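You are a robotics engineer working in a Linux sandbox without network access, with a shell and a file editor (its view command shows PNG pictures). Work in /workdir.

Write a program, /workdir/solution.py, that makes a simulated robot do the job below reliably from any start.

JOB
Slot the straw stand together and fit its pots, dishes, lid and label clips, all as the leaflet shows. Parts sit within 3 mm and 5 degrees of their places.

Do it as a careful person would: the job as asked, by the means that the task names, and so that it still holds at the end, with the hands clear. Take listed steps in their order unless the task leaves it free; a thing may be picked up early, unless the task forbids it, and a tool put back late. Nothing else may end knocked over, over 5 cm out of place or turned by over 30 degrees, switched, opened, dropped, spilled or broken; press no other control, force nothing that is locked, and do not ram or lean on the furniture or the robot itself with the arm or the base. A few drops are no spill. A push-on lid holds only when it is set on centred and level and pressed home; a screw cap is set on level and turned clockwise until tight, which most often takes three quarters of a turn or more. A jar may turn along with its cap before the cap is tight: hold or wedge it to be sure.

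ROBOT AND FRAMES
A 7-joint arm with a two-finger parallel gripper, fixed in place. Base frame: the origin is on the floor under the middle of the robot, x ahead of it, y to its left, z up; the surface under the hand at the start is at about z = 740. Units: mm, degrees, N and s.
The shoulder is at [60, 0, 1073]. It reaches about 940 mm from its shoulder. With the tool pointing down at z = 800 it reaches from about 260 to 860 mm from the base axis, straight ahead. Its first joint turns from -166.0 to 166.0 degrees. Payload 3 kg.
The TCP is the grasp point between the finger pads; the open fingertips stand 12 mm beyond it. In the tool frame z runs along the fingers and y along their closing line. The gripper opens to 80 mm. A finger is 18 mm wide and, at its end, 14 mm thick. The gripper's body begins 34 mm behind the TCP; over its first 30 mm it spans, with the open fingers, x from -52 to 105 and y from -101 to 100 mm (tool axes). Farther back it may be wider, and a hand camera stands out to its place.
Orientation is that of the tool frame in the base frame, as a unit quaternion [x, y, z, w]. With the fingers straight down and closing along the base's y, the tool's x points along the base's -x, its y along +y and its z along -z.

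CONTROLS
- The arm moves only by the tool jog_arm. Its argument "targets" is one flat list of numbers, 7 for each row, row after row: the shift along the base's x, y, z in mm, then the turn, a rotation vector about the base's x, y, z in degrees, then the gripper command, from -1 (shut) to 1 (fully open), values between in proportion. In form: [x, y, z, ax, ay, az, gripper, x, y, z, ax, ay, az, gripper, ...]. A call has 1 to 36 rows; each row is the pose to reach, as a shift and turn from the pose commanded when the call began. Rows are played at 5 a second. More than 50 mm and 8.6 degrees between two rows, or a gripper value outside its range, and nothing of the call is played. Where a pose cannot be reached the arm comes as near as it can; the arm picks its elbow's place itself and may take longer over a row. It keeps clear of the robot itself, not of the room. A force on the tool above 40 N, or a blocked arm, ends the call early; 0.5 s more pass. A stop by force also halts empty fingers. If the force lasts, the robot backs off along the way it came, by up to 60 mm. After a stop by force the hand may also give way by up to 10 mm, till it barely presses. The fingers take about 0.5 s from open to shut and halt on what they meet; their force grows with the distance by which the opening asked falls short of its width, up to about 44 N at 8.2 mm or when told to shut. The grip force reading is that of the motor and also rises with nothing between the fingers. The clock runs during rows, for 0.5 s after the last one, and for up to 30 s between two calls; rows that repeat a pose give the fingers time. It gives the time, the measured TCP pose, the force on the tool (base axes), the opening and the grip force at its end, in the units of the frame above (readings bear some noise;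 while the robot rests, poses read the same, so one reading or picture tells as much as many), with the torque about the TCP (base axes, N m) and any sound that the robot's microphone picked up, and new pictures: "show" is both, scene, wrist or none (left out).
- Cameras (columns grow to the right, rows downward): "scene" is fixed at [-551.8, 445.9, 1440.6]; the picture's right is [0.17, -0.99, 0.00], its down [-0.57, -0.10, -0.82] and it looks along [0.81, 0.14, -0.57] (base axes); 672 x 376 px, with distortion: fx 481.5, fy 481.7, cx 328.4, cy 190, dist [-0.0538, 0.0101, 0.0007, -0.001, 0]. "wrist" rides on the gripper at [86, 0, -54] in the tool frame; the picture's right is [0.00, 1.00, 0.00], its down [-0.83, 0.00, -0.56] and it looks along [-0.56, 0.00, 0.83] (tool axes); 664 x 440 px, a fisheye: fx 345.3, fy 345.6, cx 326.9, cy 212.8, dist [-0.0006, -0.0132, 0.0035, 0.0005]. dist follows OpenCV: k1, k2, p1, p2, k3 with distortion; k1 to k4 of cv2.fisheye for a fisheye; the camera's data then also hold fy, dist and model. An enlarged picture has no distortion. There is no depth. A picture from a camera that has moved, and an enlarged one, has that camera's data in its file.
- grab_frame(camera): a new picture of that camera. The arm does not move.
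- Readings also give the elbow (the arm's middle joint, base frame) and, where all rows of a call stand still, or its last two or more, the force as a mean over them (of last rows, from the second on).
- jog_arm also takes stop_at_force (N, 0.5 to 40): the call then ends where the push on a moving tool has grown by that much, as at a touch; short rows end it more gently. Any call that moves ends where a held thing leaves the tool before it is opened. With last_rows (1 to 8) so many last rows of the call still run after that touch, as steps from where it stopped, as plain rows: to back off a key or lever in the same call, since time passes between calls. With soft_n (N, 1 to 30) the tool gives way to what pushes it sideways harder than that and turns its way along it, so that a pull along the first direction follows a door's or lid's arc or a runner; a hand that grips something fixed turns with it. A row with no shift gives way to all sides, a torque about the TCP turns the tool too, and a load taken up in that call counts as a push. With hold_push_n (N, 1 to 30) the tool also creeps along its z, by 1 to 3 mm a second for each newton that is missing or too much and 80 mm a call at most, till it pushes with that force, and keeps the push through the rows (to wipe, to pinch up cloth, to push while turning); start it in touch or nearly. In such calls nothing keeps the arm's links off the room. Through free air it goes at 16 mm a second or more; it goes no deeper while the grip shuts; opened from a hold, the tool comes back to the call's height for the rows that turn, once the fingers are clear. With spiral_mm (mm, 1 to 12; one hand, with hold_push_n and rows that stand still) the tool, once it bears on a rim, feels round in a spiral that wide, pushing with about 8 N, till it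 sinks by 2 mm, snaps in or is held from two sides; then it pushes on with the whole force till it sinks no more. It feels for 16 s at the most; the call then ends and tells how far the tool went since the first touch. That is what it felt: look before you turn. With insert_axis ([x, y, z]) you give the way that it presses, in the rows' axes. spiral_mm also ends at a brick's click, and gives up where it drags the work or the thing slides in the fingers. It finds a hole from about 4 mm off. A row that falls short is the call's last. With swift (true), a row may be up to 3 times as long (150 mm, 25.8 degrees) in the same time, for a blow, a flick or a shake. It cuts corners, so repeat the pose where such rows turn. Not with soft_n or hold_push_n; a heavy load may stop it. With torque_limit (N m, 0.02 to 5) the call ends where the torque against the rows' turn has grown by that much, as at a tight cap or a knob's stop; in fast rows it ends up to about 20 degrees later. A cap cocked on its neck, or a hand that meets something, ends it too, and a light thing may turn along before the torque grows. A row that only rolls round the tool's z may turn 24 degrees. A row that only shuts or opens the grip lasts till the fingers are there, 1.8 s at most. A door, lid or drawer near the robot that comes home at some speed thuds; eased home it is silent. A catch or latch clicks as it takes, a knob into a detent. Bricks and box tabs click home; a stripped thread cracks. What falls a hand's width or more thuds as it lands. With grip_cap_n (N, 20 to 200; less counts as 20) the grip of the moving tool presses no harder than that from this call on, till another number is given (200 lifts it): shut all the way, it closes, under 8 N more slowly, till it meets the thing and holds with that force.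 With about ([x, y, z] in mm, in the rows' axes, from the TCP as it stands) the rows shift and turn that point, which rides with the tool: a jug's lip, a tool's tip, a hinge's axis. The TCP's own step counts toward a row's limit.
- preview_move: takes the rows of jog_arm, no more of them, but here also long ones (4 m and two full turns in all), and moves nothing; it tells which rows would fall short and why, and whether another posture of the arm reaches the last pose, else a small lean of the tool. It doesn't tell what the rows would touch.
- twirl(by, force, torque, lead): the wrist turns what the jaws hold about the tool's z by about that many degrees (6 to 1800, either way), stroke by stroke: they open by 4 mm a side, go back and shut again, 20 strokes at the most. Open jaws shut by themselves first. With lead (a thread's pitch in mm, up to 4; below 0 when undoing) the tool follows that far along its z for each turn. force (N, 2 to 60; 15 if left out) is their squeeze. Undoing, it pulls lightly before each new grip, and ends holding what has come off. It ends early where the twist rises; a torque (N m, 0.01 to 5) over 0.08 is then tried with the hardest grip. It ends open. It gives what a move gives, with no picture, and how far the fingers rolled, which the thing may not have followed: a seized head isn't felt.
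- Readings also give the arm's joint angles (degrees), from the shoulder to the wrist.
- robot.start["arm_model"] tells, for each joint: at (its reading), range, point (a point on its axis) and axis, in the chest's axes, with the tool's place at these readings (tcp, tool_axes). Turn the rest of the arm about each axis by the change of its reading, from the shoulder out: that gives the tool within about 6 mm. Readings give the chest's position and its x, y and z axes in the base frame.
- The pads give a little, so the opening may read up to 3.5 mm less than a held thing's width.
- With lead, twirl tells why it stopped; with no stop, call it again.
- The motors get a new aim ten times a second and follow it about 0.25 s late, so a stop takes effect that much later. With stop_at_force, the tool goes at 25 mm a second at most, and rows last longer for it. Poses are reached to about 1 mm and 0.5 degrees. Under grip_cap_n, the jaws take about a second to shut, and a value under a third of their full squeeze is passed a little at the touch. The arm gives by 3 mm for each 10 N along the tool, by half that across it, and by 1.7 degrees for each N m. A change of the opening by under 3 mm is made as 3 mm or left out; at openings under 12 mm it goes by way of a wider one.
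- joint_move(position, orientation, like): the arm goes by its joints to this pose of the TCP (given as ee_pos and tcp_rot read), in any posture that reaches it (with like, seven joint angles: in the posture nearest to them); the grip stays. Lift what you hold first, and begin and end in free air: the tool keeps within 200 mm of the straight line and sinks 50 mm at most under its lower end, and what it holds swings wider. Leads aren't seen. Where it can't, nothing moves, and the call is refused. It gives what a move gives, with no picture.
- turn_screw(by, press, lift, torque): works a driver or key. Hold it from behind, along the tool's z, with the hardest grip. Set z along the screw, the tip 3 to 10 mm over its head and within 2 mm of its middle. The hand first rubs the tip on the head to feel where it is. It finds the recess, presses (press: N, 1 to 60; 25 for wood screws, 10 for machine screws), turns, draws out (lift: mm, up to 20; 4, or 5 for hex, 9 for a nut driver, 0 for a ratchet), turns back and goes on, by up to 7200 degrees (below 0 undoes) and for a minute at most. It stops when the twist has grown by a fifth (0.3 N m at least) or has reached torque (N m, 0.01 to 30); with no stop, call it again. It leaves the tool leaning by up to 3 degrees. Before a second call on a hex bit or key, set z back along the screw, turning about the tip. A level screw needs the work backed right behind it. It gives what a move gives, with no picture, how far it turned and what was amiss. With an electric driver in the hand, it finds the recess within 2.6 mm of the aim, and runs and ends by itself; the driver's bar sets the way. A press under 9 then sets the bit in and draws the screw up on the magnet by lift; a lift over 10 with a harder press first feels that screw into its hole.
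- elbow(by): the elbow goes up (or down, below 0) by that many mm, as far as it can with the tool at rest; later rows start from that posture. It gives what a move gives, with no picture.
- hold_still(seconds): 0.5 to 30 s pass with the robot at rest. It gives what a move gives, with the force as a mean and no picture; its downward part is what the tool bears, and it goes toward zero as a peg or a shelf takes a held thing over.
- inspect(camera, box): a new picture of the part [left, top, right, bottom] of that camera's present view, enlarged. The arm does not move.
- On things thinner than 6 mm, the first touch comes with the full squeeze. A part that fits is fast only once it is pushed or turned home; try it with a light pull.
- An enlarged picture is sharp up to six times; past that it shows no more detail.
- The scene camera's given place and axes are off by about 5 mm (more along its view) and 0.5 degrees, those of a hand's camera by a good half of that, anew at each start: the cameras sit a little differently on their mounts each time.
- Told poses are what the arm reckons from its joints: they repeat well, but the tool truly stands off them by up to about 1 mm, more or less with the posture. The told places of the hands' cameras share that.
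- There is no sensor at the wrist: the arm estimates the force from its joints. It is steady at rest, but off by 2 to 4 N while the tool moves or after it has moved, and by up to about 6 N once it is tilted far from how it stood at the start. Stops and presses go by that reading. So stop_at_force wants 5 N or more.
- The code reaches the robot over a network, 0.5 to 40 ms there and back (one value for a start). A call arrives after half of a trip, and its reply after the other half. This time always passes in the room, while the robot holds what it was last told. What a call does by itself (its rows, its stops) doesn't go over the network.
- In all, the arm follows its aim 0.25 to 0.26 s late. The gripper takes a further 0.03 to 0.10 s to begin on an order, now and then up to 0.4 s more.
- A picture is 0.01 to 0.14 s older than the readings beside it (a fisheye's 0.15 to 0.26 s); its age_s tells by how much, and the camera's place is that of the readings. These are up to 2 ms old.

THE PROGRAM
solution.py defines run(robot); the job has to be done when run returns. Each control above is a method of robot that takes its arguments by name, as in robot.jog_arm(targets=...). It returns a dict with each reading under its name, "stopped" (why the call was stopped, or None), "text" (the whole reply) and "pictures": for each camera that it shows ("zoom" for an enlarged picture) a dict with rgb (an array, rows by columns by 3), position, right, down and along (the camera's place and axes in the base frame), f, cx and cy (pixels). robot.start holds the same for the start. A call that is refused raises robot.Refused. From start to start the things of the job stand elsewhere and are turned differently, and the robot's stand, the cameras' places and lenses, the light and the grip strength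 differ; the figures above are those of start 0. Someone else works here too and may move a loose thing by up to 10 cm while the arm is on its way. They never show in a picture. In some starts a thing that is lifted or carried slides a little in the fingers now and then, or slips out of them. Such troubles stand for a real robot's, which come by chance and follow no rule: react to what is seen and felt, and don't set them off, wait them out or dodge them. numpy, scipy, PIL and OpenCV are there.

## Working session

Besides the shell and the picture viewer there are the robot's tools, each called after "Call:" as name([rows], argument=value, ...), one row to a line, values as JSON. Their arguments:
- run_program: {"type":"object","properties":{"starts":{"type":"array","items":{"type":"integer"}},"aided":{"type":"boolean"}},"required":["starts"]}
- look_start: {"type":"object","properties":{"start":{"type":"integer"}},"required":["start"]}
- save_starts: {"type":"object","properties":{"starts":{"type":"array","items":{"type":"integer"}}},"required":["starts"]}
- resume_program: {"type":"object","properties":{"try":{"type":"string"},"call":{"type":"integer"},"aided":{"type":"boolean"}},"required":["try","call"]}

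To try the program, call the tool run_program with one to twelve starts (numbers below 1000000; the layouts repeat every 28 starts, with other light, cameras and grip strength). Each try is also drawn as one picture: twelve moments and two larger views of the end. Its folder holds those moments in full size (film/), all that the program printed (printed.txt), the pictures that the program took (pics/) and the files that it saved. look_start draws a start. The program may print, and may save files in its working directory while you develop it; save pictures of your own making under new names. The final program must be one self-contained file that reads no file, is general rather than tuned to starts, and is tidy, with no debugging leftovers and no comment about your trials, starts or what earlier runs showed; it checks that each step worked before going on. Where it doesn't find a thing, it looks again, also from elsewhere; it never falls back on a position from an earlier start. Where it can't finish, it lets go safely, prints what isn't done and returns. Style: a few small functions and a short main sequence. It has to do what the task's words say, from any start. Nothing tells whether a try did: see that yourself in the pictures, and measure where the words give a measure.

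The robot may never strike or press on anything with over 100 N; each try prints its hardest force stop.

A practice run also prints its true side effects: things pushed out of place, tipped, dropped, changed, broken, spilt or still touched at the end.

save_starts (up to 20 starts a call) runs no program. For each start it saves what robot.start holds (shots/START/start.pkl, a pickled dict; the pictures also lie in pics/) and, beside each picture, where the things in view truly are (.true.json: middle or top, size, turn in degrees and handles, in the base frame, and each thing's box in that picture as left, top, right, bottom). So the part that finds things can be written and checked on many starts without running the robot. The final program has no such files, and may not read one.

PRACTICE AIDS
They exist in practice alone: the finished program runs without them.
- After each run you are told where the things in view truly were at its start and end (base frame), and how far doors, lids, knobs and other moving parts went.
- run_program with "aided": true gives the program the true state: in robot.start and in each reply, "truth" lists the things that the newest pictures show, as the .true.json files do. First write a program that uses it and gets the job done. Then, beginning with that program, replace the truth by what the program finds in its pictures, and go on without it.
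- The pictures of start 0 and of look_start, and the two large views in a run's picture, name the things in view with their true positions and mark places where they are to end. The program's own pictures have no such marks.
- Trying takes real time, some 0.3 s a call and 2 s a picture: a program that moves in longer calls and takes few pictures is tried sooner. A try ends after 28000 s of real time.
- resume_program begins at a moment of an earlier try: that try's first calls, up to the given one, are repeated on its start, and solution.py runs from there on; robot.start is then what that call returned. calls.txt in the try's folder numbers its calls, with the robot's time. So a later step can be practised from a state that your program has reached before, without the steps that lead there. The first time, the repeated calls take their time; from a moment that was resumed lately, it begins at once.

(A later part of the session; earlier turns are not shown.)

```bash
cd /workdir && cat src/a_geometry.py src/b_vision.py
```

```text
"""Builds the straw stand as its leaflet shows.

The wrist camera finds each thing by fitting a model of its edges. A planner picks a grip that
has room both where the part stands and at its seat. The part is measured in the hand, lowered
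in by feel and checked; one that has slipped or been moved is looked for and taken up again.

Units are mm and degrees; poses are 4x4 matrices."""
from collections import namedtuple
from contextlib import contextmanager, suppress
from functools import lru_cache, partial
from itertools import product

import cv2
import numpy as np
from numpy.linalg import inv, norm
from scipy.spatial import ConvexHull, KDTree
from scipy.spatial.transform import Rotation

TABLE_Z = 740.0
RANDOM = np.random.default_rng(1)


class Mishap(Exception):
    """A step did not go as it should."""


class Lost(Mishap):
    """A thing is not where it was thought to be."""

    def __init__(self, thing, message):
        super().__init__(message)
        self.thing = thing


class Stuck(Mishap):
    """A part lies so that no grip takes it."""


# ---------------------------------------------------------------- poses and shapes

def frame(x=0.0, y=0.0, z=0.0, yaw=0.0, pitch=0.0, roll=0.0):
    pose = np.eye(4)
    pose[:3, :3] = Rotation.from_euler("ZYX", [yaw, pitch, roll], degrees=True).as_matrix()
    pose[:3, 3] = x, y, z
    return pose


def nudge(steps):
    """The pose(s) of a shift and a rotation vector."""
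    rows = np.array(steps, float).reshape(-1, 6)
    poses = np.tile(np.eye(4), (len(rows), 1, 1))
    poses[:, :3, :3] = Rotation.from_rotvec(rows[:, 3:], degrees=True).as_matrix()
    poses[:, :3, 3] = rows[:, :3]
    return poses.reshape(np.shape(steps)[:-1] + (4, 4))


def difference(start, end):
    """The shift and the rotation vector that lead from one pose to another."""
    turn = Rotation.from_matrix(end[:3, :3] @ start[:3, :3].T).as_rotvec(degrees=True)
    return np.r_[end[:3, 3] - start[:3, 3], turn]


def rotate(pose, vectors):
    return vectors @ np.swapaxes(pose[..., :3, :3], -1, -2)


def apply(pose, points):
    return rotate(pose, points) + pose[..., None, :3, 3]


def unit(vectors):
    return vectors / (norm(vectors, axis=-1, keepdims=True) + 1e-12)


def heading(vector):
    return np.degrees(np.arctan2(vector[1], vector[0]))


def box(xs, ys, zs):
    return np.array(list(product(xs, ys, zs)), float)


def slab(outline, half):
    """An outline in x and z, given a thickness in y."""
    return np.array([(x, y, z) for x, z in outline for y in (-half, half)], float)


class Shape:
    """A union of convex solids, with points along its edges; bevel is their radius outside sharp."""

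    def __init__(self, solids, bevel=0.0, sharp=(0, 0), spacing=3.0):
        self.solids, self.corners = solids, np.vstack(solids)
        self.middle = (self.corners.min(0) + self.corners.max(0)) / 2
        self.radius = norm(self.corners - self.middle, axis=1).max()
        hulls = [ConvexHull(solid) for solid in solids]
        faces = [np.unique(hull.equations.round(6), axis=0) for hull in hulls]
        self.planes = np.array([np.resize(f, (max(map(len, faces)), 4)) for f in faces])
        edges = [row for hull in hulls for row in edge_points(hull, spacing)]
        edges += [row for row in edge_points(ConvexHull(self.corners), spacing) if row[2] @ row[3] > 0.85]
        edges = np.array(edges)
        bare = np.all([self.distance(edges[:, 0] + 0.1 * edges[:, k]) > 0.04 for k in (2, 3)], 0)
        self.edges = edges[bare & (self.distance(edges[:, 0]) < 0.1)]
        self.bevel = bevel * (abs(self.edges[:, 0, :2]) >= sharp).any(1, keepdims=True)

    def seen_from(self, eye):
        """The edge points in sight, their directions, and the way out of the outline (0 at a crease)."""
        point, along, first, second = np.swapaxes(self.edges, 0, 1)
        ray, outward = unit(point - eye), unit(first + second)
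        facing = np.array([(first * ray).sum(1), (second * ray).sum(1)]) < 0
        bend = (first * second).sum(1, keepdims=True)
        outline = facing[0] != facing[1]
        keep = (outline | (facing.all(0) & (bend[:, 0] < 0.85))) & (abs((along * ray).sum(1)) < 0.97)
        keep[keep] = ~self.hides(eye, (point + 0.3 * outward)[keep])
        grazing = unit(np.cross(along, ray))
        grazing *= np.sign((grazing * outward).sum(1, keepdims=True)) * outline[:, None]
        rounding = np.where(outline[:, None], grazing, outward) - (first + second) / (1 + bend)
        return np.stack([point + self.bevel * rounding, along, grazing], 1)[keep]

    def distance(self, points):
        """About how far the points are outside the shape."""
        return (self.planes[..., :3] @ points.T + self.planes[..., 3:]).max(1).min(0)

    def hides(self, eye, points):
        """Which points lie behind the shape as seen from the eye."""
        hidden = norm(np.cross(unit(points - eye), self.middle - eye), axis=1) < self.radius
        rays = points[hidden] - eye
        slope = self.planes[..., :3] @ rays.T + 1e-9
        crossing = -(self.planes[..., :3] @ eye + self.planes[..., 3])[..., None] / slope
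        enter = np.where(slope < 0, crossing, 0).max(1)
        leave = np.where(slope > 0, crossing, 1).min(1)
        hidden[hidden] = (enter < np.minimum(leave, 1 - 1 / norm(rays, axis=1))).any(0)
        return hidden


def edge_points(hull, spacing):
    """Yields point, direction and both face normals along the edges of a convex solid."""
    for face, (corners, neighbours) in enumerate(zip(hull.simplices, hull.neighbors)):
        for k, other in enumerate(neighbours):
            first, second = hull.equations[[face, other], :3]
            start, end = hull.points[np.delete(corners, k)]
            if other > face and first @ second < 0.995:
                count = int(norm(end - start) / spacing + 0.3)
                for share in (np.arange(count) + 0.5) / max(count, 1):
                    yield start + share * (end - start), unit(end - start), first, second


@lru_cache(maxsize=None)
def merged(*shapes_and_poses):
    """One shape made of several, each given with its pose as a tuple."""
    return Shape([apply(np.reshape(pose, (4, 4)), solid) for shape, pose in shapes_and_poses for solid in shape.solids])


def base_shape():
    lands = [[(-108, 8), (-108, 18), (-89.7, 18), (-88.3, 16), (-88.3, 8)],
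             [(-79.7, 8), (-79.7, 16), (-78.3, 18), (-5.7, 18), (-4.3, 16), (-4.3, 8)]]
    solids = [slab(land, 67.4) * (side, 1, 1) for land in lands for side in (1, -1)]
    solids += [box((-108, 108), (67.4 * side, 78 * side), (8, 18)) for side in (1, -1)]
    return Shape(solids + [box((-108, 108), (-78, 78), (0, 8))], 1.3, sharp=(100, 72))


def panel_shape():
    teeth = [[(-67, 28), (-67, 44.2), (-65.2, 46), (-60.1, 46), (-58.3, 44.2), (-58.3, 28)],
             [(-49.7, 28), (-49.7, 44.2), (-47.9, 46), (-14.1, 76), (-12.3, 74.2), (-12.3, 28)],
             [(-3.7, 43), (-3.7, 74.2), (-1.9, 76), (47.9, 100), (49.7, 98.2), (49.7, 43)],
             [(58.3, 55), (58.3, 98.2), (60.1, 100), (65.2, 100), (67, 98.2), (67, 55)]]
    steps = [box((x, 67), (-4, 4), zs) for x, zs in ((-67, (0, 28)), (-12.3, (28, 43)), (49.7, (43, 55)))]
    return Shape([slab(tooth, 4) for tooth in teeth] + steps)


def board_shape(height, slot):
    teeth = [slab([(a, slot), (a, 1.8), (a + 1.8, 0), (b - 1.8, 0), (b, 1.8), (b, slot)], 4)
             for a, b in ((-102, -88.3), (-79.7, -4.3), (4.3, 79.7), (88.3, 102))]
    return Shape(teeth + [box((-102, 102), (-4, 4), (slot, height))])


def tub_shape(width, height, radius, bevel):
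    """An open, slightly tapered box with round corners and a wall of 3 mm."""
    def ring(inset, z):
        low = 1 - z / height
        half, round_by = np.array([37 - 1.3 * low, width / 2 - 2.1 * low]) - inset, max(radius - 1.8 * low - inset, 1)
        return np.array([(*(half - round_by) * signs + round_by * np.array([np.cos(angle), np.sin(angle)]), z)
                         for k, signs in enumerate(((1, 1), (-1, 1), (-1, -1), (1, -1)))
                         for angle in np.radians(90 * k + np.arange(0, 91, 30))])
    rings = np.array([ring(inset, z) for inset in (0, 3) for z in (0, height)])
    walls = [rings[:, [k - 1, k]].reshape(-1, 3) for k in range(16)]
    return Shape(walls + [np.vstack([ring(1, 0), ring(1, 3)])], bevel)


def lid_shape():
    circle = [(np.cos(angle), np.sin(angle)) for angle in np.radians(np.arange(0, 360, 22.5))]
    knob = [np.array([(r * c, r * s, z) for z in zs for c, s in circle]) for r, zs in ((7, (12, 20)), (8.6, (20, 29)))]
    return Shape([box((-33, 33), (-13.6, 13.6), (0, 8)), box((-36.8, 36.8), (-18, 18), (8, 12))] + knob, 1.0)


def clip_shape():
    legs = [box((-30.7, 30.7), (4.2 * side, 7.3 * side), (0, 12)) for side in (1, -1)]
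    return Shape(legs + [box((-30.7, 30.7), (-7.3, 7.3), (12, 34))])


def rest_shape():
    bars = [box((33.5 * side, 49.5 * side), ys, (8, 22)) for side in (1, -1)
            for ys in ((-73, -56.5), (-47.5, -4.5), (4.5, 47.5), (56.5, 73))]
    return Shape(bars + [box((-65, 65), (-75, 75), (0, 8))], 0.8)


def leaflet_shape():
    return Shape([slab([(-66, 0), (-64, 0), (66, 265), (68, 265)], 210)], spacing=6.0)


@lru_cache(maxsize=None)
def hand_shape(gap, with_camera=False):
    """The gripper in the tool's frame."""
    finger = [box((-9, 9), (0, 14.5), (-6, 12)),
              np.vstack([box((-9, 9), (7, 15.5), [-6]), box((-10.5, 10.5), (17, 26), [-22])]),
              box((-10.5, 10.5), (11, 26), (-22, -34))]
    body = [box((-21, 21), (-101, 101), (-34, -115)), box((-45, 45), (-45, 45), (-90, -260)),
            box((-52, -29), (-22, 22), (-45, -82))]
    camera = [box((72, 106), (-15, 15), (-48, -85)), box((20, 90), (-6, 6), (-68, -100))]
    fingers = [(solid + (0, gap / 2, 0)) * (1, side, 1) for solid in finger for side in (1, -1)]
    return Shape(fingers + body + camera * with_camera, spacing=4.0)


# ---------------------------------------------------------------- pictures and model fitting

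LENS = frame(86.2, 0, -54.1) @ frame(pitch=-34.2) @ frame(yaw=90)  # the wrist camera in the tool's frame
COLOURS = {  # a stretch of (log red/green, log green/blue), counted from the table's, and its width
    "wood": ((0.10, 0.18), (0.23, 0.43), 0.06), "brown": ((0.20, 0.17), (0.45, 0.55), 0.06),
    "yellow": ((0.18, 0.60), (0.45, 2.60), 0.14), "green": ((-0.25, 0.15), (-1.60, 1.10), 0.16),
    "white": ((0.00, 0.02), (0.04, 0.08), 0.06), "black": ((0.00, -0.06), (0.03, 0.02), 0.08)}


class Thing:
    """A shape with a pose, which is relative to its parent: another thing, or the room."""

    def __init__(self, name, shape=None, colour=None, pose=None, parent=None):
        self.name, self.shape, self.colour, self.pose, self.parent = name, shape, colour, pose, parent

    def world(self, view=None):
        if self is HAND and view:
            return view.hand
        return self.parent.world(view) @ self.pose if self.parent else self.pose

    def attach(self, parent):
        self.pose, self.parent = inv(parent.world()) @ self.world() if parent else self.world(), parent

    def rides_on(self, other):
        return self is other or bool(self.parent and self.parent.rides_on(other))


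HAND = Thing("hand", pose=np.eye(4))
CAMERA = Thing("camera", pose=LENS, parent=HAND)


class View:
    """A picture of the wrist camera, with the hand's pose and shape at that moment."""
    cast = np.zeros(2)

    def __init__(self, picture, gap):
        told = np.eye(4)
        told[:3] = np.array([picture[key] for key in ("right", "down", "along", "position")]).T
        self.hand, self.fingers = told @ inv(LENS), hand_shape(round(gap))
        self.focal = np.array([picture["f"], picture.get("fy", picture["f"])])
        self.centre = np.array([picture["cx"], picture["cy"]])
        self.fisheye = picture["dist"] if picture.get("model") == "fisheye" else None
        self.rgb = cv2.GaussianBlur(picture["rgb"].astype(np.float32), (0, 0), 0.8)

    def project(self, points):
        """Pixels of points given in the camera's frame."""
        if self.fisheye is None:
            return self.centre + self.focal * points[..., :2] / np.maximum(points[..., 2:], 1e-3)
        side = np.hypot(points[..., :1], points[..., 1:2]) + 1e-9
        angle = np.arctan2(side, points[..., 2:])
        bent = angle * np.polyval([*self.fisheye[::-1], 1], angle ** 2)
        return self.centre + self.focal * points[..., :2] * bent / side

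    def placing(self, thing):
        """The thing's pose in the camera's frame."""
        return inv(CAMERA.world(self)) @ thing.world(self)

    def inside(self, pixels, margin=3):
        height, width = self.rgb.shape[:2]
        return (pixels >= margin).all(-1) & (pixels < (width - margin, height - margin)).all(-1)

    def clear(self, pixels, margin):
        """Whether the pixels are in the part of the picture that the hand leaves free."""
        return self.inside(pixels, margin) & (pixels[..., 1] < self.project(np.array([0, 0.4, 1]))[1] - margin)

    def shows(self, placings, shape, margin=20):
        return self.clear(self.project(apply(placings, shape.middle[None]))[..., 0, :], margin)

    def hidden(self, points, things):
        """Which points, given in the camera's frame, lie behind the hand or one of the things."""
        hidden = np.zeros(len(points), bool)
        for shape, thing in [(self.fingers, HAND)] + [(t.shape, t) for t in things]:
            back = inv(self.placing(thing))
            hidden |= shape.hides(back[:3, 3], apply(back, points))
        return hidden


def sample(image, pixels):
    flat = pixels.astype(np.float32).reshape(len(pixels), -1, 2)
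    found = cv2.remap(image, flat, None, cv2.INTER_LINEAR)
    return found.reshape(*pixels.shape[:-1], -1)


def chroma(rgb):
    return -np.diff(np.log(rgb + 3))


def likeness(rgb, colour):
    """From 0 to 1, how much the pixels are of this colour."""
    start, end, width = COLOURS[colour]
    offset, stretch = chroma(rgb) - View.cast - start, np.subtract(end, start)
    offset -= np.clip(offset @ stretch / (stretch @ stretch), 0, 1)[..., None] * stretch
    return 1 / (1 + (norm(offset, axis=-1) / width) ** 4)


def visible_edges(view, thing, things):
    """The thing's edges that the view should show, in the thing's frame."""
    placing = view.placing(thing)
    edges = thing.shape.seen_from(inv(placing)[:3, 3])
    edges = edges[view.inside(view.project(apply(placing, edges[:, 0])), 6)]
    return edges[~view.hidden(apply(placing, edges[:, 0] + edges[:, 2] / 2), [t for t in things if t is not thing])]


class Trace:
    """The picture's edges, up to span pixels to either side of each point of a thing's edges."""

    def __init__(self, view, thing, edges, span):
        self.view, self.thing, self.points = view, thing, edges[:, 0]
        placing = view.placing(thing)
        seen, along, out = apply(placing, edges[:, 0]), rotate(placing, edges[:, 1]), rotate(placing, edges[:, 2])
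        self.outline, self.pixels = out.any(1), view.project(seen)
        tangents = unit(view.project(seen + along) - self.pixels)
        across = view.project(seen + np.where(self.outline[:, None], out, unit(np.cross(seen, along)))) - self.pixels
        scale = (across * tangents[:, ::-1] * (1, -1)).sum(1, keepdims=True)
        self.normals, self.scale = tangents[:, ::-1] * (1, -1) * np.sign(scale), abs(scale[:, 0])
        steps = np.arange(-span - 3, span + 4)
        lines = self.pixels[:, None] + steps[:, None] * self.normals[:, None]
        profile = np.mean([sample(view.rgb, lines + k * tangents[:, None]) for k in (-2, 0, 2)], 0)
        slope = norm(np.gradient(profile, axis=1), axis=2) / (profile.mean(2) + 25)
        left, here, right = slope[:, 2:-4], slope[:, 3:-3], slope[:, 4:-2]
        alike = likeness(profile, thing.colour)
        inner, outer = np.maximum(alike[:, :-6], alike[:, 1:-5]), alike[:, 6:]
        colour = np.where(self.outline[:, None], 0.15 + 0.85 * inner * (1 - 0.4 * outer), 0.15 + 0.35 * inner)
        self.strength = (here >= left) * (here > right) * (here > 0.012) * here / (here + 0.03) * colour
        self.offsets = steps[3:-3] + 0.5 * (left - right) / np.minimum(left - 2 * here + right, -1e-9)

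    def shifts(self):
        """How many pixels each point has moved across its edge since the trace was taken."""
        pixels = self.view.project(apply(self.view.placing(self.thing), self.points))
        return ((pixels - self.pixels) * self.normals).sum(1)


def survey_edges(shown, views, things, span, place, size):
    """Traces the edges of the shown things, and finds how they move with each of the size steps of place."""
    edges = [(view, thing, visible_edges(view, thing, things)) for view in views for thing in shown]
    traces = [Trace(*edge, span) for edge in edges if len(edge[2])]
    if not traces:
        raise Lost(shown[0], f"the {shown[0].name} is out of sight")
    slopes = []
    for step in 0.01 * np.eye(size + 1, size):
        place(step)
        slopes.append(np.concatenate([trace.shifts() for trace in traces]) / 0.01)
    return [np.transpose(slopes[:-1])] + [np.concatenate([getattr(trace, name) for trace in traces])
                                          for name in ("scale", "outline", "strength", "offsets")]


def fit(shown, freedom, views, things, reaches=(2, 1, 0.5, 0.4)):
    """Adjusts poses until the edges of the shown things lie on the nearest ones in the views.

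    freedom maps a thing to (pivot, spread): it may shift and turn about the pivot, a frame of
    its own, by about spread. Returns the share of the expected outline that was seen."""
    starts, steps = {thing: thing.pose for thing in freedom}, np.zeros(6 * len(freedom))

    def place(change):
        for (thing, (pivot, spread)), step in zip(freedom.items(), (steps + change).reshape(-1, 6)):
            thing.pose = starts[thing] @ pivot @ nudge(step * spread) @ inv(pivot)

    for reach in reaches:
        slopes, scale, outline, strength, offsets = survey_edges(shown, views, things, int(6 + 8 * reach), place, len(steps))
        merit = strength * np.exp(-0.5 * (offsets / np.maximum(reach * scale, 1.5)[:, None]) ** 2)
        found, target = merit.max(1) > 0.04, offsets[np.arange(len(merit)), merit.argmax(1)]
        noise, change = np.hypot(0.15 * scale, 0.4), np.zeros_like(steps)
        for _ in range(6):
            miss = (slopes @ change - target) / np.maximum(0.6 * reach * scale, 1.5 * noise)
            weighted = slopes.T * found * (0.4 + 0.6 * outline) / (3 * noise * (1 + miss ** 2)) ** 2
            change = np.linalg.solve(weighted @ slopes + np.eye(len(steps)), weighted @ target - steps)
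        place(change)
        steps += change
    return float((found * outline * (abs(slopes @ change - target) < 3 * noise)).sum() / max(outline.sum(), 20))


def support(thing, views, things):
    """By how many points the thing's edges that the views bear out outweigh those that are missing."""
    traces = [Trace(view, thing, edges, 6) for view in views if len(edges := visible_edges(view, thing, things))]
    total = 0.0
    for trace in traces:
        near = abs(trace.offsets) < 2.5 * np.hypot(0.15 * trace.scale, 0.4)[:, None]
        found = (near * trace.strength).max(1) > 0.04
        total += np.where(found, 1, np.where(trace.outline, -2, -0.5)).sum()
    return total


def leap(shown, thing, pivot, spread, views, things):
    """Tries many poses of a thing within spread; takes one, and says so, if clearly more edges bear it out."""
    start, span = thing.pose, 100

    def place(step):
        thing.pose = start @ pivot @ nudge(step * spread) @ inv(pivot)

    slopes, scale, _, strength, _ = survey_edges(shown, views, things, span, place, 6)
    some = slice(None, None, len(scale) // 500 + 1)
    slopes, scale, strength = slopes[some], scale[some], strength[some]
    along_axes = np.kron(np.linspace(-7, 7, 141)[:, None], np.eye(6))
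    trials = np.vstack([along_axes, RANDOM.normal(size=(3000, 6)) * RANDOM.uniform(0.2, 1.3, (3000, 1))])
    for width, count in ((1.2, 40), (0.8, 20), (0.5, 10), (0.35, 5), (0.35, 1)):
        sigma, widened = np.maximum(width * scale, 1.2)[:, None], np.zeros_like(strength)
        for k in range(-12, 13):
            widened = np.maximum(widened, np.roll(strength, k, 1) * np.exp(-0.5 * (k / sigma) ** 2))
        widened[:, [0, -1]] = 0
        index = np.clip(np.rint(trials @ slopes.T) + span, 0, 2 * span).astype(int)
        merit = widened[np.arange(len(scale)), index].sum(1) - 0.3 * norm(trials, axis=1)
        best = trials[np.argsort(-merit)[:count]]
        scatter = inv((slopes / sigma).T @ (slopes / sigma) * 12 / len(scale) + 10 * np.eye(6))
        trials = np.vstack([best, np.repeat(best, 800 // count, 0) + RANDOM.multivariate_normal(np.zeros(6), scatter, 800)])
    gain = merit.max() - widened[:, span].sum()
    LEAPS.append((round(gain, 1), round(widened[:, span].sum()), (best[0] * spread).round(1)))  #DBG
    better = gain > 1.5 + 0.025 * merit.max()
    place(best[0] * better)
    return better


def slide(thing, views, things):
    """Tries the thing at other places along its length; takes one, and says so, if it is clearly borne out better."""
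    start, merits = thing.pose, {}
    for shift in np.arange(-36, 37, 1.5):
        thing.pose = start @ frame(shift)
        merits[shift] = support(thing, views, things) - 4 * bool(shift) - abs(shift) / 10
    best = max(merits, key=merits.get)
    LEAPS.append((round(merits[best] - merits[0], 1), best))  #DBG
    thing.pose = start @ frame(best)
    return best != 0


def refit(shown, thing, pivot, play, views, things):
    """Fits a thing near its pose, and farther off where the views bear that out better."""
    (spread, roam), best = play, (-np.inf, 0.0, thing.pose)
    for _ in range(3):
        share = fit(shown, {thing: (pivot, spread)}, views, things)
        merit = sum(support(member, views, things) for member in shown)
        if merit <= best[0]:
            break
        best = merit, share, thing.pose
        if not leap(shown, thing, pivot, roam, views, things):
            break
    _, share, thing.pose = best
    return share


def refit_loose(part, pivot, play, view, things):
    """Fits a part anew that may also have slid; a board's long edges don't show that."""
    for _ in range(3):
        share = refit([part], part, pivot, play, [view], things)
        if "board" not in part.name or not slide(part, [view], things):
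            break
    return share


LEAPS = []  #DBG
```

```bash
cd /workdir && cat src/c_search.py src/d_arm.py
```

```text
# ---------------------------------------------------------------- searching for things

QUARTER_TURNS = nudge(np.c_[np.zeros((24, 3)), Rotation.create_group("O").as_rotvec(degrees=True)])


@lru_cache(maxsize=None)
def sketch(shape, direction):
    """Eighty points of the outline as it is seen from about this direction."""
    edges = shape.seen_from(shape.middle + 350 * unit(np.array(direction) + 0.05))
    edges = edges[edges[:, 2].any(1)]
    return edges[np.linspace(0, len(edges) - 1, 80).astype(int)]


def unexplained(view, known, through):
    """Masks of the edges and of the areas that are not the known things'; their areas count by through."""
    edges, areas = np.ones((2, *view.rgb.shape[:2]), np.float32)
    for thing in known:
        placing = view.placing(thing)
        if view.shows(placing, thing.shape, -100):
            hull = cv2.convexHull(view.project(apply(placing, thing.shape.edges[:, 0])).astype(np.int32))
            lines = [hull]
            if through and thing.name != "leaflet":
                seen = visible_edges(view, thing, known)
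                lines = list(view.project(apply(placing, seen[:, :1] + [[-1.5], [1.5]] * seen[:, 1:2])).astype(np.int32))
            cv2.fillPoly(edges, lines, 0)
            cv2.fillPoly(areas, [hull], through)
    return cv2.erode(edges, np.ones((5, 5))), areas


def evidence(views, colours, known, blurs, through=0.0):
    """For each blur, a map of each view: new edges that border these colours (as doubled angles), and the colours."""
    levels = [{} for _ in blurs]
    for view in views:
        slopes = [cv2.Sobel(np.log(view.rgb + 20), cv2.CV_32F, *order) / 8 for order in ((1, 0), (0, 1))]
        doubled = ((slopes[0] + 1j * slopes[1]) ** 2).sum(2)
        alike = np.max([likeness(view.rgb, colour) for colour in colours], 0).astype(np.float32)
        edges, areas = unexplained(view, known, through)
        doubled *= cv2.dilate(alike, np.ones((5, 5))) * edges / (abs(doubled) + 0.03 ** 2)
        layers = np.dstack([doubled.real, doubled.imag, abs(doubled)]).astype(np.float32)
        for maps, blur in zip(levels, blurs):
            maps[view] = np.dstack([cv2.GaussianBlur(layers, (0, 0), blur), cv2.GaussianBlur(alike * areas, (0, 0), blur / 2)])
    return levels


def scores(shape, maps, poses, margin=20, doubt=0.3):
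    """How well the shape at each of the poses lies on the edges in the maps; doubt counts against few views."""
    total, count = np.zeros(len(poses)), np.zeros(len(poses))
    for view, image in maps.items():
        placings = inv(CAMERA.world(view)) @ poses
        chosen = np.flatnonzero(view.shows(placings, shape, margin))
        for some in np.array_split(chosen, len(chosen) // 2000 + 1) if len(chosen) else ():
            placing = placings[some]
            eyes = np.round(4 * unit(inv(placing)[:, :3, 3] - shape.middle))
            directions, index = np.unique(eyes, axis=0, return_inverse=True)
            point, along, out = np.moveaxis(np.array([sketch(shape, tuple(d)) for d in directions])[index.ravel()], 2, 0)
            pixels, ahead, within = (view.project(apply(placing, p)) for p in (point, point + along, point - 3 * out))
            x, y = np.moveaxis(unit(ahead - pixels), 2, 0)
            found, seen = sample(image, pixels), view.clear(pixels, 5)
            edge = found[..., 0] * (y * y - x * x) - found[..., 1] * 2 * x * y
            colour = np.average(sample(image, within)[..., 3], 1, seen + 1e-6)
            total[some] += (edge * seen).mean(1) * (0.3 + colour)
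            count[some] += seen.mean(1)
    return total / (count + doubt) - np.maximum(sunk(shape, poses) - 4, 0) / 100


def sunk(shape, poses):
    """How deep the shape at each of the poses goes into the table."""
    return np.maximum(TABLE_Z - apply(poses, shape.corners[::3])[..., 2].min(1), 0)


def climb(rate, poses, pivot, spread, tries=40):
    """Improves each of the poses by ever smaller random steps about the pivot."""
    for size in 0.78 ** np.arange(8):
        steps = RANDOM.normal(size=(len(poses), tries, 6)) * spread * size * (np.arange(tries) > 0)[:, None]
        trials = poses[:, None] @ pivot @ nudge(steps * (RANDOM.random(steps.shape) < 0.7)) @ inv(pivot)
        merit = rate(trials.reshape(-1, 4, 4)).reshape(len(poses), -1)
        poses = trials[np.arange(len(poses)), merit.argmax(1)]
    return poses[np.argsort(-merit.max(1))]


def distinct(shape, poses, count):
    """The first poses that put the shape at different places."""
    kept = []
    while len(poses) and len(kept) < count:
        kept.append(poses[0])
        shift = norm(apply(poses, shape.corners[::4]) - apply(poses[0], shape.corners[::4]), axis=2)
        poses = poses[shift.mean(1) > 12]
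    return np.array(kept)


def busiest(shape, spots, heights, maps):
    """The points, at these heights over the spots, round which the views agree on most new edges."""
    points = np.vstack([np.c_[spots, np.full(len(spots), TABLE_Z + height)] for height in heights])
    total, count = np.zeros(len(points)), np.zeros(len(points))
    for view, image in maps.items():
        pixels = view.project(apply(inv(CAMERA.world(view)), points))
        busy = cv2.GaussianBlur(image[..., 2] * (0.2 + image[..., 3]), (0, 0), shape.radius / 4)
        seen = view.clear(pixels, 10)
        total[seen] += np.sqrt(busy[tuple(pixels[seen, ::-1].astype(int).T)])
        count += seen
    return points[np.argsort(-total / (count + 0.5))[:int(900 + (shape.radius / 3.5) ** 2)]]


def standing_pose(shape, colours, spots, yaws, views, known):
    """The likeliest pose of a shape that stands upright at one of the spots, and its score."""
    rough, fine = evidence(views, colours, known, (3.0, 1.2))
    middles = busiest(shape, spots, shape.middle[2:], rough)
    turns = [frame(yaw=yaw) @ frame(*-shape.middle) for yaw in np.arange(*yaws, np.clip(700 / shape.radius, 4, 14))]
    poses = (nudge(np.c_[middles, 0 * middles])[:, None] @ turns).reshape(-1, 4, 4)
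    poses = distinct(shape, poses[np.argsort(-scores(shape, rough, poses))[:1500]], 16)
    poses = climb(partial(scores, shape, fine), poses, np.eye(4), (4, 4, 0, 0, 0, 250 / shape.radius))
    return poses[0], scores(shape, fine, poses[:1])[0]


def fallen_poses(shape, colour, spots, views, known, count=60000):
    """Likely poses of a shape that lies in any way, and on anything, at one of the spots."""
    levels = evidence(views, [colour], known, (6.0, 3.0, 1.2), through=0.4)
    middles = busiest(shape, spots, range(5, 160, 10), levels[0])
    middles = middles[(RANDOM.random(count) ** 2 * len(middles)).astype(int)]
    tilts = RANDOM.normal(size=(count, 6)) * (0, 0, 0, 1, 1, 0) * RANDOM.choice([0, 10, 40], (count, 1))
    places = nudge(np.c_[middles, np.zeros((count, 2)), RANDOM.uniform(0, 360, count)])
    poses = places @ nudge(tilts) @ RANDOM.choice(QUARTER_TURNS, count) @ frame(*-shape.middle)
    poses[:, 2, 3] += sunk(shape, poses)
    rates = [partial(scores, shape, maps, margin=-100, doubt=2) for maps in levels]
    poses = poses[np.argsort(-rates[0](poses))[:4000]]
    for rate, kept, size, tries in zip(rates, (250, 60, 24), (10, 5, 2), (16, 30, 40)):
        spread = np.repeat([size, 70 * size / shape.radius], 3)
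        poses = climb(rate, distinct(shape, poses, kept), frame(*shape.middle), spread, tries)
    return distinct(shape, poses, 8)


def contrasts(views, place, start, end, outward):
    """How much the colour changes across each line from start to end, moved outward in steps, on the table's plane."""
    points = apply(place, (np.linspace(start, end, 40) + np.arange(80)[:, None, None] * outward).reshape(-1, 3))
    total, count = 0, 0
    for view in views:
        pixels = view.project(apply(inv(CAMERA.world(view)), points)).reshape(80, 40, 2)
        seen = view.clear(pixels, 20)[..., None] & (norm(pixels - view.centre, axis=2, keepdims=True) < 320)
        total += np.diff(np.log(sample(view.rgb, pixels) + 10), axis=0) * seen[1:] * seen[:-1]
        count += seen[1:] * seen[:-1]
    return norm(np.median(total / np.maximum(count, 1), 1), axis=1)


def table_outline(views, points, bearing):
    """The table's corners, from the nearest long straight edges in front of and beside the points on it."""
    best = 0, None
    for yaw in bearing + np.arange(-45, 45):
        place = frame(z=TABLE_Z, yaw=yaw)
        (near, right, _), (far, left, _) = (end(apply(inv(place), points), 0) for end in (np.min, np.max))
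        front = contrasts(views, place, (near, right, 0), (near, left, 0), (-4, 0, 0))
        best = max(best, (front.max(), place, (near - 4 * front.argmax(), far), (right, left)), key=lambda entry: entry[0])
    _, place, xs, ys = best
    sides = [contrasts(views, place, (xs[0], y, 0), (xs[0] + 350, y, 0), (0, step, 0)) for y, step in zip(ys, (-4, 4))]
    ys = [y + step * np.argmax(side > 0.1) for y, step, side in zip(ys, (-4, 4), sides)]
    return cv2.convexHull(apply(place, box(xs, ys, [0]))[:, :2].astype(np.float32))


# ---------------------------------------------------------------- the arm

SHOULDER = np.array([60.0, 0.0, 1073.0])
DOWN = frame(pitch=180)
SKID = 1.0  # how far the arm gives outward as it bears down on something


def raised(pose, height):
    return frame(z=height) @ pose


def outward_of(pose):
    return unit((pose[:3, 3] - SHOULDER) * (1, 1, 0))


def nearer(pose, distance):
    return frame(*-distance * outward_of(pose)) @ pose


def to_polar(pose):
    """Radius, bearing and height of the tool, its turn from the bearing, and two angles of lean."""
    offset = pose[:3, 3] - SHOULDER
    _, _, sine, cosine = Rotation.from_matrix((pose @ DOWN)[:3, :3]).as_quat()
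    yaw = np.degrees(2 * np.arctan2(sine, cosine))
    lean = difference(DOWN, frame(yaw=-yaw) @ pose)[3:5]
    return np.r_[norm(offset[:2]), heading(offset), pose[2, 3], (yaw - heading(offset) + 135) % 360 - 135, lean]


def from_polar(radius, bearing, height, turn, lean_x=0.0, lean_y=0.0):
    place = frame(*SHOULDER[:2], height, bearing) @ frame(radius, yaw=turn)
    return place @ nudge([0, 0, 0, lean_x, lean_y, 0]) @ DOWN


def wrist_of(pose):
    """Where the wrist is, seen from the shoulder; the arm stretches to 719 mm."""
    tool, outward = pose[:3, 2], outward_of(pose)
    return pose[:3, 3] - SHOULDER - 207 * tool - 88 * unit(outward - (outward @ tool) * tool)


def within_reach(pose):
    """Whether the arm gets the tool there with its elbow up and its wrist clear of its limits."""
    wrist, tool, outward = wrist_of(pose), pose[:3, 2], outward_of(pose)
    stretch = norm(wrist)
    forearm = np.arcsin(wrist[2] / stretch) - np.arccos(min((stretch ** 2 + 47500) / (786 * stretch), 1)) - 0.21
    bend = np.degrees(forearm - np.arctan2(tool[2], tool @ outward))
    return 250 < stretch < 717 and bend > -15 and -100 < to_polar(pose)[3] < 190


def drawn_in(pose):
    """The pose, brought as much nearer as the arm's length asks."""
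    return nearer(pose, max(norm(wrist_of(pose)) - 717, 0))


def leg(start, end):
    """Poses on a way round the arm's base from one polar place to another, with a halt at the end."""
    change = end - start
    length = norm([change[0], change[2], np.radians(change[1]) * max(start[0], end[0])])
    turn = abs(change[1] + change[3]) + norm(change[4:])
    count = int(max(length / 40, turn / 7.5)) + 1
    return [drawn_in(from_polar(*(start + change * min(k / count, 1)))) for k in range(1, count + 2)]


def straight(start, goal, step):
    """Poses on the straight way from start to goal, with a halt at the end."""
    change, pivot = difference(start, goal), frame(*start[:3, 3])
    count = int(max(norm(change[:3]) / step, norm(change[3:]) / 5)) + 1
    return [pivot @ nudge(change * min(k / count, 1)) @ inv(pivot) @ start for k in range(1, count + 2)]


def wiggle(pose, radius):
    """Poses on a small level circle round a pose."""
    return [pose] + [frame(radius * np.cos(angle), radius * np.sin(angle)) @ pose for angle in np.arange(0, 8, 0.8)] + [pose]


class Arm:
    """Moves the hand and takes pictures; HAND.pose follows it."""

    def __init__(self, robot):
        self.robot, self.opening, self.moved = robot, 80.0, False
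        self.bias = np.eye(4)
        self.read(robot.start)
        self.wide = self.view(robot.start["pictures"]["wrist"])

    def read(self, reply):
        self.reply, self.gap = reply, reply["finger_gap"]
        self.told = frame(*reply["ee_pos"])
        self.told[:3, :3] = Rotation.from_quat(reply["tcp_rot"]).as_matrix()
        HAND.pose = self.told @ self.bias

    def view(self, picture):
        view = View(picture, self.gap)
        self.bias, HAND.pose = inv(self.told) @ view.hand, view.hand
        return view

    def look(self, points=None):
        """The wrist camera's whole picture, or an enlarged one of these points."""
        if self.moved:
            self.moved = False
            self.read(self.robot.hold_still(seconds=0.5))
        if points is None:
            return self.view(self.robot.grab_frame(camera="wrist")["pictures"]["wrist"])
        size = np.array(self.wide.rgb.shape[1::-1]) * (1, 0.85)
        pixels = np.clip(self.wide.project(apply(inv(CAMERA.world()), points)), 0, size)
        half = np.clip(np.ptp(pixels, axis=0).max() / 2 + 25, 60, size[1] / 2)
        middle = np.clip((pixels.min(0) + pixels.max(0)) / 2, half, size - half)
        corners = [int(value) for value in (*(middle - half), *(middle + half))]
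        return self.view(self.robot.inspect(camera="wrist", box=corners)["pictures"]["zoom"])

    def follow(self, poses, **options):
        """Moves through the poses; tells why the move was stopped, if it was."""
        self.moved = True
        for first in range(0, len(poses), 22):
            rows = [[*difference(HAND.pose, pose), self.opening / 40 - 1] for pose in poses[first:first + 22]]
            try:
                self.read(self.robot.jog_arm(targets=np.ravel(rows).tolist(), **options))
            except self.robot.Refused:
                return "the arm fell short"
            if self.reply["stopped"]:
                return self.reply["stopped"]
        return None

    def move(self, poses, **options):
        """Moves through the poses, where nothing should be in the way."""
        stopped = self.follow(poses, **options)
        if stopped:
            raise Mishap(stopped)

    def feel(self, poses, force):
        """Moves through the poses until something pushes back with this force."""
        stopped = self.follow(poses, stop_at_force=force)
        if stopped and "force" not in stopped:
            raise Mishap(stopped)

    def line(self, goal, step=25.0, **options):
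        self.move(straight(HAND.pose, goal, step), **options)

    def lift(self, height):
        self.line(drawn_in(raised(HAND.pose, height)), 10)

    def travel(self, goal, floor):
        """Goes up till the tool is at floor or higher, across, and down to the goal."""
        stops = [to_polar(HAND.pose), to_polar(goal)]
        stops[1:1] = [np.r_[stop[:2], max(stop[2], floor), stop[3:]] for stop in stops]
        if abs(stops[0][1] - stops[-1][1]) > 12 or abs(stops[0][3] - stops[-1][3]) > 25:
            stops[2:2] = [np.r_[np.clip(stop[0], 480, 640), stop[1:4], np.clip(stop[4:], -20, 20)] for stop in stops[1:3]]
        self.move([pose for start, end in zip(stops, stops[1:]) if norm(end - start) > 0.5 for pose in leg(start, end)])

    def unwind(self):
        """Brings the elbow back over the arm, high above the table, if it has wandered to a side."""
        if abs(self.reply["joint angles"][2]) > 70:
            _, bearing, _, turn = to_polar(HAND.pose)[:4]
            self.travel(from_polar(520, bearing, 1080, turn), 1080)
            state("winding", self)  #DBG
            with suppress(self.robot.Refused):
                self.read(self.robot.joint_move(position=self.reply["ee_pos"], orientation=self.reply["tcp_rot"],
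                                                like=[bearing, 0, 0, 120, 0, 60, -turn]))
            state("unwound", self)  #DBG

    def grip(self, opening):
        """Drives the fingers to this opening, on the spot."""
        self.opening = float(np.clip(opening, 0, 80))
        if self.follow([HAND.pose] * 3):
            self.follow([HAND.pose] * 3)
```

```bash
cd /workdir && cat src/e_plan.py
```

```text
# ---------------------------------------------------------------- the parts and how to hold them

# A grip's pose is the tool's in the part's frame. A squeeze below 0 spreads the fingers inside the part.
# The hand comes from above, or else along the normal; it presses on by push mm before it shuts,
# and in shutting it tips the part by tip degrees.
Grip = namedtuple("Grip", "cost pose width squeeze normal push tip", defaults=(12.0, None, 0.0, 0))
Plan = namedtuple("Plan", "cost grip goal drop seat", defaults=(0, None))  # let go by drop above the goal
NO_PLAN = Plan(np.inf, None, None)
WRIST = Shape([box((-85, 85), (-85, 85), (-80, 80))], spacing=10.0)


def grips(spots, closing, width, squeeze=12.0, sides=(0, 180)):
    """Grips from above at the spots (x, y, z, cost) that lean about the closing line; side 180 has the camera at +x."""
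    return [Grip(cost + (lean / 15) ** 2 / 2 + abs(lean) / 20, frame(x, y, z, closing + side, lean) @ DOWN, width, squeeze)
            for x, y, z, cost in spots for side in sides for lean in range(-50, 51, 5)]


def tipping(usual, height, angles):
    """Grips that tip a standing slab toward the arm, for one that is too far off to be taken upright."""
    return [grip._replace(cost=grip.cost + 4 + 1.3 * abs(tip), pose=frame(roll=tip) @ grip.pose, tip=tip,
                          squeeze=grip.squeeze + 2 * height * np.radians(abs(tip)))
            for grip in usual if grip.cost < 5 for angle in angles for tip in (angle, -angle)]


def holding(grip):
    """The grip as it is once the fingers have shut."""
    return Grip(grip.cost, frame(roll=-grip.tip) @ grip.pose, grip.width) if grip.tip else grip


def all_round(spots, axis, width, step=10):
    """Grips for a fallen part, from all round the axis along which they close."""
    closing = {"x": frame(yaw=90), "y": frame(), "z": frame(roll=90)}[axis]
    turns = [closing @ frame(yaw=side, pitch=lean) @ DOWN for side in (0, 180) for lean in range(0, 360, step)]
    return [Grip(12 + norm(spot[:2]) / 40, frame(*spot) @ turn, width) for spot in spots for turn in turns]


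def pinches(spots, leans=range(-45, 46, 15), depths=((10, 0), (6, 0.5), (4.5, 2), (3, 4)), push=2.0):
    """Grips on the edges of a lying slab, at spots (x, from z, to z, cost); depths are the fingertips', with a cost."""
    found = []
    for (x, low, high, cost), (depth, shallow), askew in product(spots, depths, (0, 10, -10, 20, -20)):
        deeper, width = (high - low) * abs(np.sin(np.radians(askew))), (high - low) * np.cos(np.radians(askew))
        for face, side, lean in product((1, -1), (0, 180), leans) if depth + deeper < 19 else ():
            tip = frame(x, face * (4 - depth - deeper / 2), (low + high) / 2, roll=90 * face + askew)
            found.append(Grip(12 + cost + shallow + abs(askew) / 8 + abs(lean) / 60,
                              tip @ frame(yaw=side, pitch=lean) @ frame(9 * np.sign(lean), 0, -12),
                              width, 12.0, np.array([0, face, 0]), push))
    return found


def slot_pinches(x, low, high):
    """Pinches where the slab is too tall for the hand's span, with a finger's corner in a slot."""
    return pinches([(x, low, high, 6)], (45, -45), [(1.4, 0)], 4.5)


def panel_grips():
    """The usual grips, which let the camera see the near end, and those for a fallen panel."""
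    usual = (grips([(18, 0, 66, 0), (18, 0, 73, 1.5), (24, 0, 79, 2), (36, 0, 84, 3)], 0, 8, sides=[180])
             + grips([(12, 0, 66, 3), (12, 0, 73, 4.5), (-26, 0, 61, 5.5)], 0, 8, sides=[0]))
    spots = [(x, 0, z) for x, z in ((-54, 16), (-34, 42), (4, 62), (54, 84), (54, 50), (54, 12), (14, 12), (-24, 12))]
    edges = pinches([(-62.6, 0, 46, 1), (-13, 0, 76, 0)]) + slot_pinches(54, 0, 55)
    return usual + tipping(usual, 100, (4, 6)), all_round(spots, "y", 8, 15) + edges + tipping(usual, 100, (9, 13))


def board_grips(height, slot):
    spots = [(x, 0, height - depth, (x - 40) / 10 + cost) for x in (40, 55, 70)
             for depth, cost in ((26, 0), (16, 1.5), (8, 3), (3, 4), (0, 5)) if depth < height / 2]
    usual = grips(spots, 0, 8, sides=[180]) + grips(np.array(spots) * (-1, 1, 1, 1), 0, 8, sides=[0])
    faces = all_round(box((-93, -70, -40, 40, 70, 93), [0], (4, 12, height - 12, height - 4)), "y", 8, 15)
    spans = [(x, 0, height, abs(x) / 40) for x in (-95, -60, -20, 20, 60, 95)]
    edges = slot_pinches(0, slot, height) if height > 76 else pinches(spans)
    return usual + tipping(usual, height, (4, 6)), faces + edges + tipping(usual, height, (9, 13))


def tub_grips(width, height, wall=3):
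    sides = [(x, side * (width - wall) / 2, height - 5, 3 + abs(x) / 10) for side in (1, -1) for x in (0, 18, -18)]
    ends = [(side * (37 - wall / 2), y, height + rise, cost) for side in (1, -1)
            for y, rise, cost in ((0, -5, 4), (3.5, 3.5, 6), (-3.5, 3.5, 6))]
    inside = [(0, 0, height + rise, cost) for rise, cost in ((-1, 0), (2, 0.5))]
    outside = [(x, 0, height - 10, 2 + abs(x) / 10) for x in (0, 18, -18)]
    lengthwise = [(0, y, height - 6, 8) for y in (0, 6, -6)]
    usual = (grips(inside, 90, 40, -9) + grips(outside, 0, width) + grips(lengthwise, 90, 74)
             + grips(sides, 0, wall) + grips(ends, 90, wall))
    levels, inset = (8, height - 8), width / 2 - 10
    rescues = (all_round(box((-24, 0, 24), [0], levels), "y", width - 2)
               + all_round(box([0], (-inset, 0, inset), levels), "x", 73)
               + all_round(box((-24, 24), (-inset, inset), [height / 2]), "z", height) * (height < 70))
    return [grip._replace(normal=np.array([0, 0, 1])) for grip in usual], rescues


def lid_grips():
    usual = [grip for closing in range(0, 180, 30)
             for grip in grips([(0, 0, z, abs(closing - 90) / 60 + z / 2 - 13) for z in (26, 28)], closing, 17.4)]
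    return usual, (all_round(box((-26, 0, 26), [0], (3, 10, 17)), "y", 36)
                   + all_round(box([0], (-14, 0, 14), (3, 10, 17)), "x", 73.6))


def clip_grips():
    usual = grips([(x, 0, 28, abs(x) / 8) for x in (0, 16, -16)], 0, 14.6)
    return usual, (all_round(box((-22, 0, 22), [0], (7, 27)), "y", 14.6)
                   + all_round(box([0], (-13, -10, 0, 10, 13), (1, 17, 33)), "x", 61.4, 5)
                   + all_round(box((-18, 0, 18), (-13, -10, 10, 13), [17]), "z", 34))


def stance(shape, pitch, roll):
    """The pose of a shape that is turned like this and set down at the origin."""
    turn = frame(pitch=pitch, roll=roll)
    return frame(*-rotate(turn, shape.middle)[:2], -rotate(turn, shape.corners)[:, 2].min()) @ turn


class Part(Thing):
    """A part of the stand. Its seat is its place on the base, into which it slides by entry mm.

    Its stances are the ways to set it down: upright first, then each a new grip away from the one before."""

    def __init__(self, name, shape, colour, ways, stances, seat, entry, press=0.0):
        super().__init__(name, shape, colour)
        self.grips, self.rescues = (list(some) for some in ways)
        self.stances = [[stance(shape, *turn) for turn in turns] for turns in [[(0, 0)], *stances]]
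        self.seat, self.entry, self.press, self.source = seat, entry, press, None
        self.seats = [seat] + [seat @ frame(yaw=180)] * (name != "panel")
        self.drops = (0, 20, 26) if name == "medium board" else (0,)

    def distrust(self, failed):
        """Makes the grips that are like a failed one dearer."""
        for some in self.grips, self.rescues:
            some[:] = [grip._replace(cost=grip.cost + 4 * (abs(grip.pose - failed.pose) < (0.2, 0.2, 0.2, 10)).all())
                       for grip in some]


def make_parts():
    """The parts in the leaflet's order. On the base, x is to the right and y to the back."""
    on_end, flat = [(90, 0), (-90, 0)], [(0, 90), (0, -90)]
    panel = "panel", panel_shape(), "brown", panel_grips(), [on_end[:1], flat]
    pot, dish = tub_shape(52, 100, 7.8, 1.2), tub_shape(36, 46, 5.5, 0.6)
    boards = (("tall", 120, 45.5, 54, 90), ("medium", 66, 33.5, -8, 66), ("low", 36, 18.5, -54, 36))
    sides = (("green", -42), ("yellow", 42))
    lid_stances = [(0, 35), (0, -35), (50, 0), (-50, 0)], [(0, 119), (0, -119)]
    return ([Part(*panel, frame(x, 0, 8, 90), 10) for x in (0, -84, 84)]
            + [Part(f"{size} board", board_shape(height, slot), "wood", board_grips(height, slot), [on_end, flat],
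                    frame(0, y, 18), entry) for size, height, slot, y, entry in boards]
            + [Part(f"{colour} pot", pot, colour, tub_grips(52, 100), [flat + on_end], frame(x, 23, 18), 120) for colour, x in sides]
            + [Part("dish", dish, "white", tub_grips(36, 46), [flat + on_end], frame(x, -31, 18), 66) for _, x in sides]
            + [Part("lid", lid_shape(), "brown", lid_grips(), lid_stances, frame(-42, -31, 56), 28, press=20)]
            + [Part(f"{colour} clip", clip_shape(), colour, clip_grips(), [flat], frame(x, 54, 126), 12, press=15)
               for colour, x in sides])


def opening_for(grip):
    return min(grip.width + grip.squeeze, 80)


def backed_off(grip, pose, distance):
    """The tool at this distance along its way to or from a part at this pose."""
    tool = pose @ grip.pose
    way = unit((0, 0, 1) - tool[2, 1] * tool[:3, 1]) if grip.normal is None else rotate(pose, grip.normal)
    return frame(*distance * way) @ tool


def clearance(shape, pose, others):
    """How far a shape at this pose stays from the table and the other (shape, pose) pairs, up to 10 mm."""
    points, middle = apply(pose, shape.edges[:, 0]), apply(pose, shape.middle[None])
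    least = min(apply(pose, shape.corners)[:, 2].min() - TABLE_Z, 10)
    for other, place in others:
        if least > -2 and norm(apply(place, other.middle[None]) - middle) < shape.radius + other.radius + 10:
            local = apply(inv(place), points)
            near = ((local > other.corners.min(0) - 10) & (local < other.corners.max(0) + 10)).all(1)
            if near.any():
                back = apply(inv(pose) @ place, other.edges[:, 0])
                least = min(least, other.distance(local[near]).min(), shape.distance(back).min())
    return least


def hand_cost(part, grip, pose, others, rise=25):
    """The cost of having the open hand round the part at this pose; infinite where it can't be."""
    tool = pose @ grip.pose
    lean = np.degrees(np.arccos(np.clip(-tool[2, 2], -1, 1)))
    if lean > 72 or not (within_reach(tool) and within_reach(raised(tool, rise))):
        return np.inf
    hand, near = hand_shape(round(opening_for(grip)), True), [(part.shape, pose)] + others
    room = clearance(hand, tool, near)
    for back, up in ((15, 0), (35, 0), (35, 30), (35, 60)) if pose[2, 2] < 0.99 else ():
        room = min(room, clearance(hand, raised(backed_off(grip, pose, back), up), near)) if room > 1.8 else room
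    if room > 1.8 and grip.squeeze < 0:
        room = min(room, clearance(hand_shape(grip.width + 2), tool, others) + 1)
    if room <= 1.8 or clearance(WRIST, frame(*SHOULDER + wrist_of(tool), to_polar(tool)[1]), others) < 0:
        return np.inf
    return max(4.5 - room, 0) / 2 + max(norm(wrist_of(tool)) - 700, 0) / 5 + max(lean - 45, 0) / 6


def plan_move(part, choice, start, goals, others, drops=(0,)):
    """The best of a choice of grips to take the part from start to one of the goals, or NO_PLAN."""
    best = NO_PLAN
    for grip in sorted(choice, key=lambda grip: grip.cost):
        if grip.cost >= best.cost:
            break
        upright_enough = [goal for goal in goals if goal[2, :3] @ grip.pose[:3, 2] < -0.3]
        cost = grip.cost + hand_cost(part, grip, start, others) if upright_enough else np.inf
        for drop, goal in product(drops, upright_enough):
            if cost + drop / 5 < best.cost:
                total = cost + drop / 5 + hand_cost(part, holding(grip), raised(goal, drop), others, part.entry + 8)
                if total < best.cost:
                    best = Plan(total, grip, goal, drop)
    return best
```

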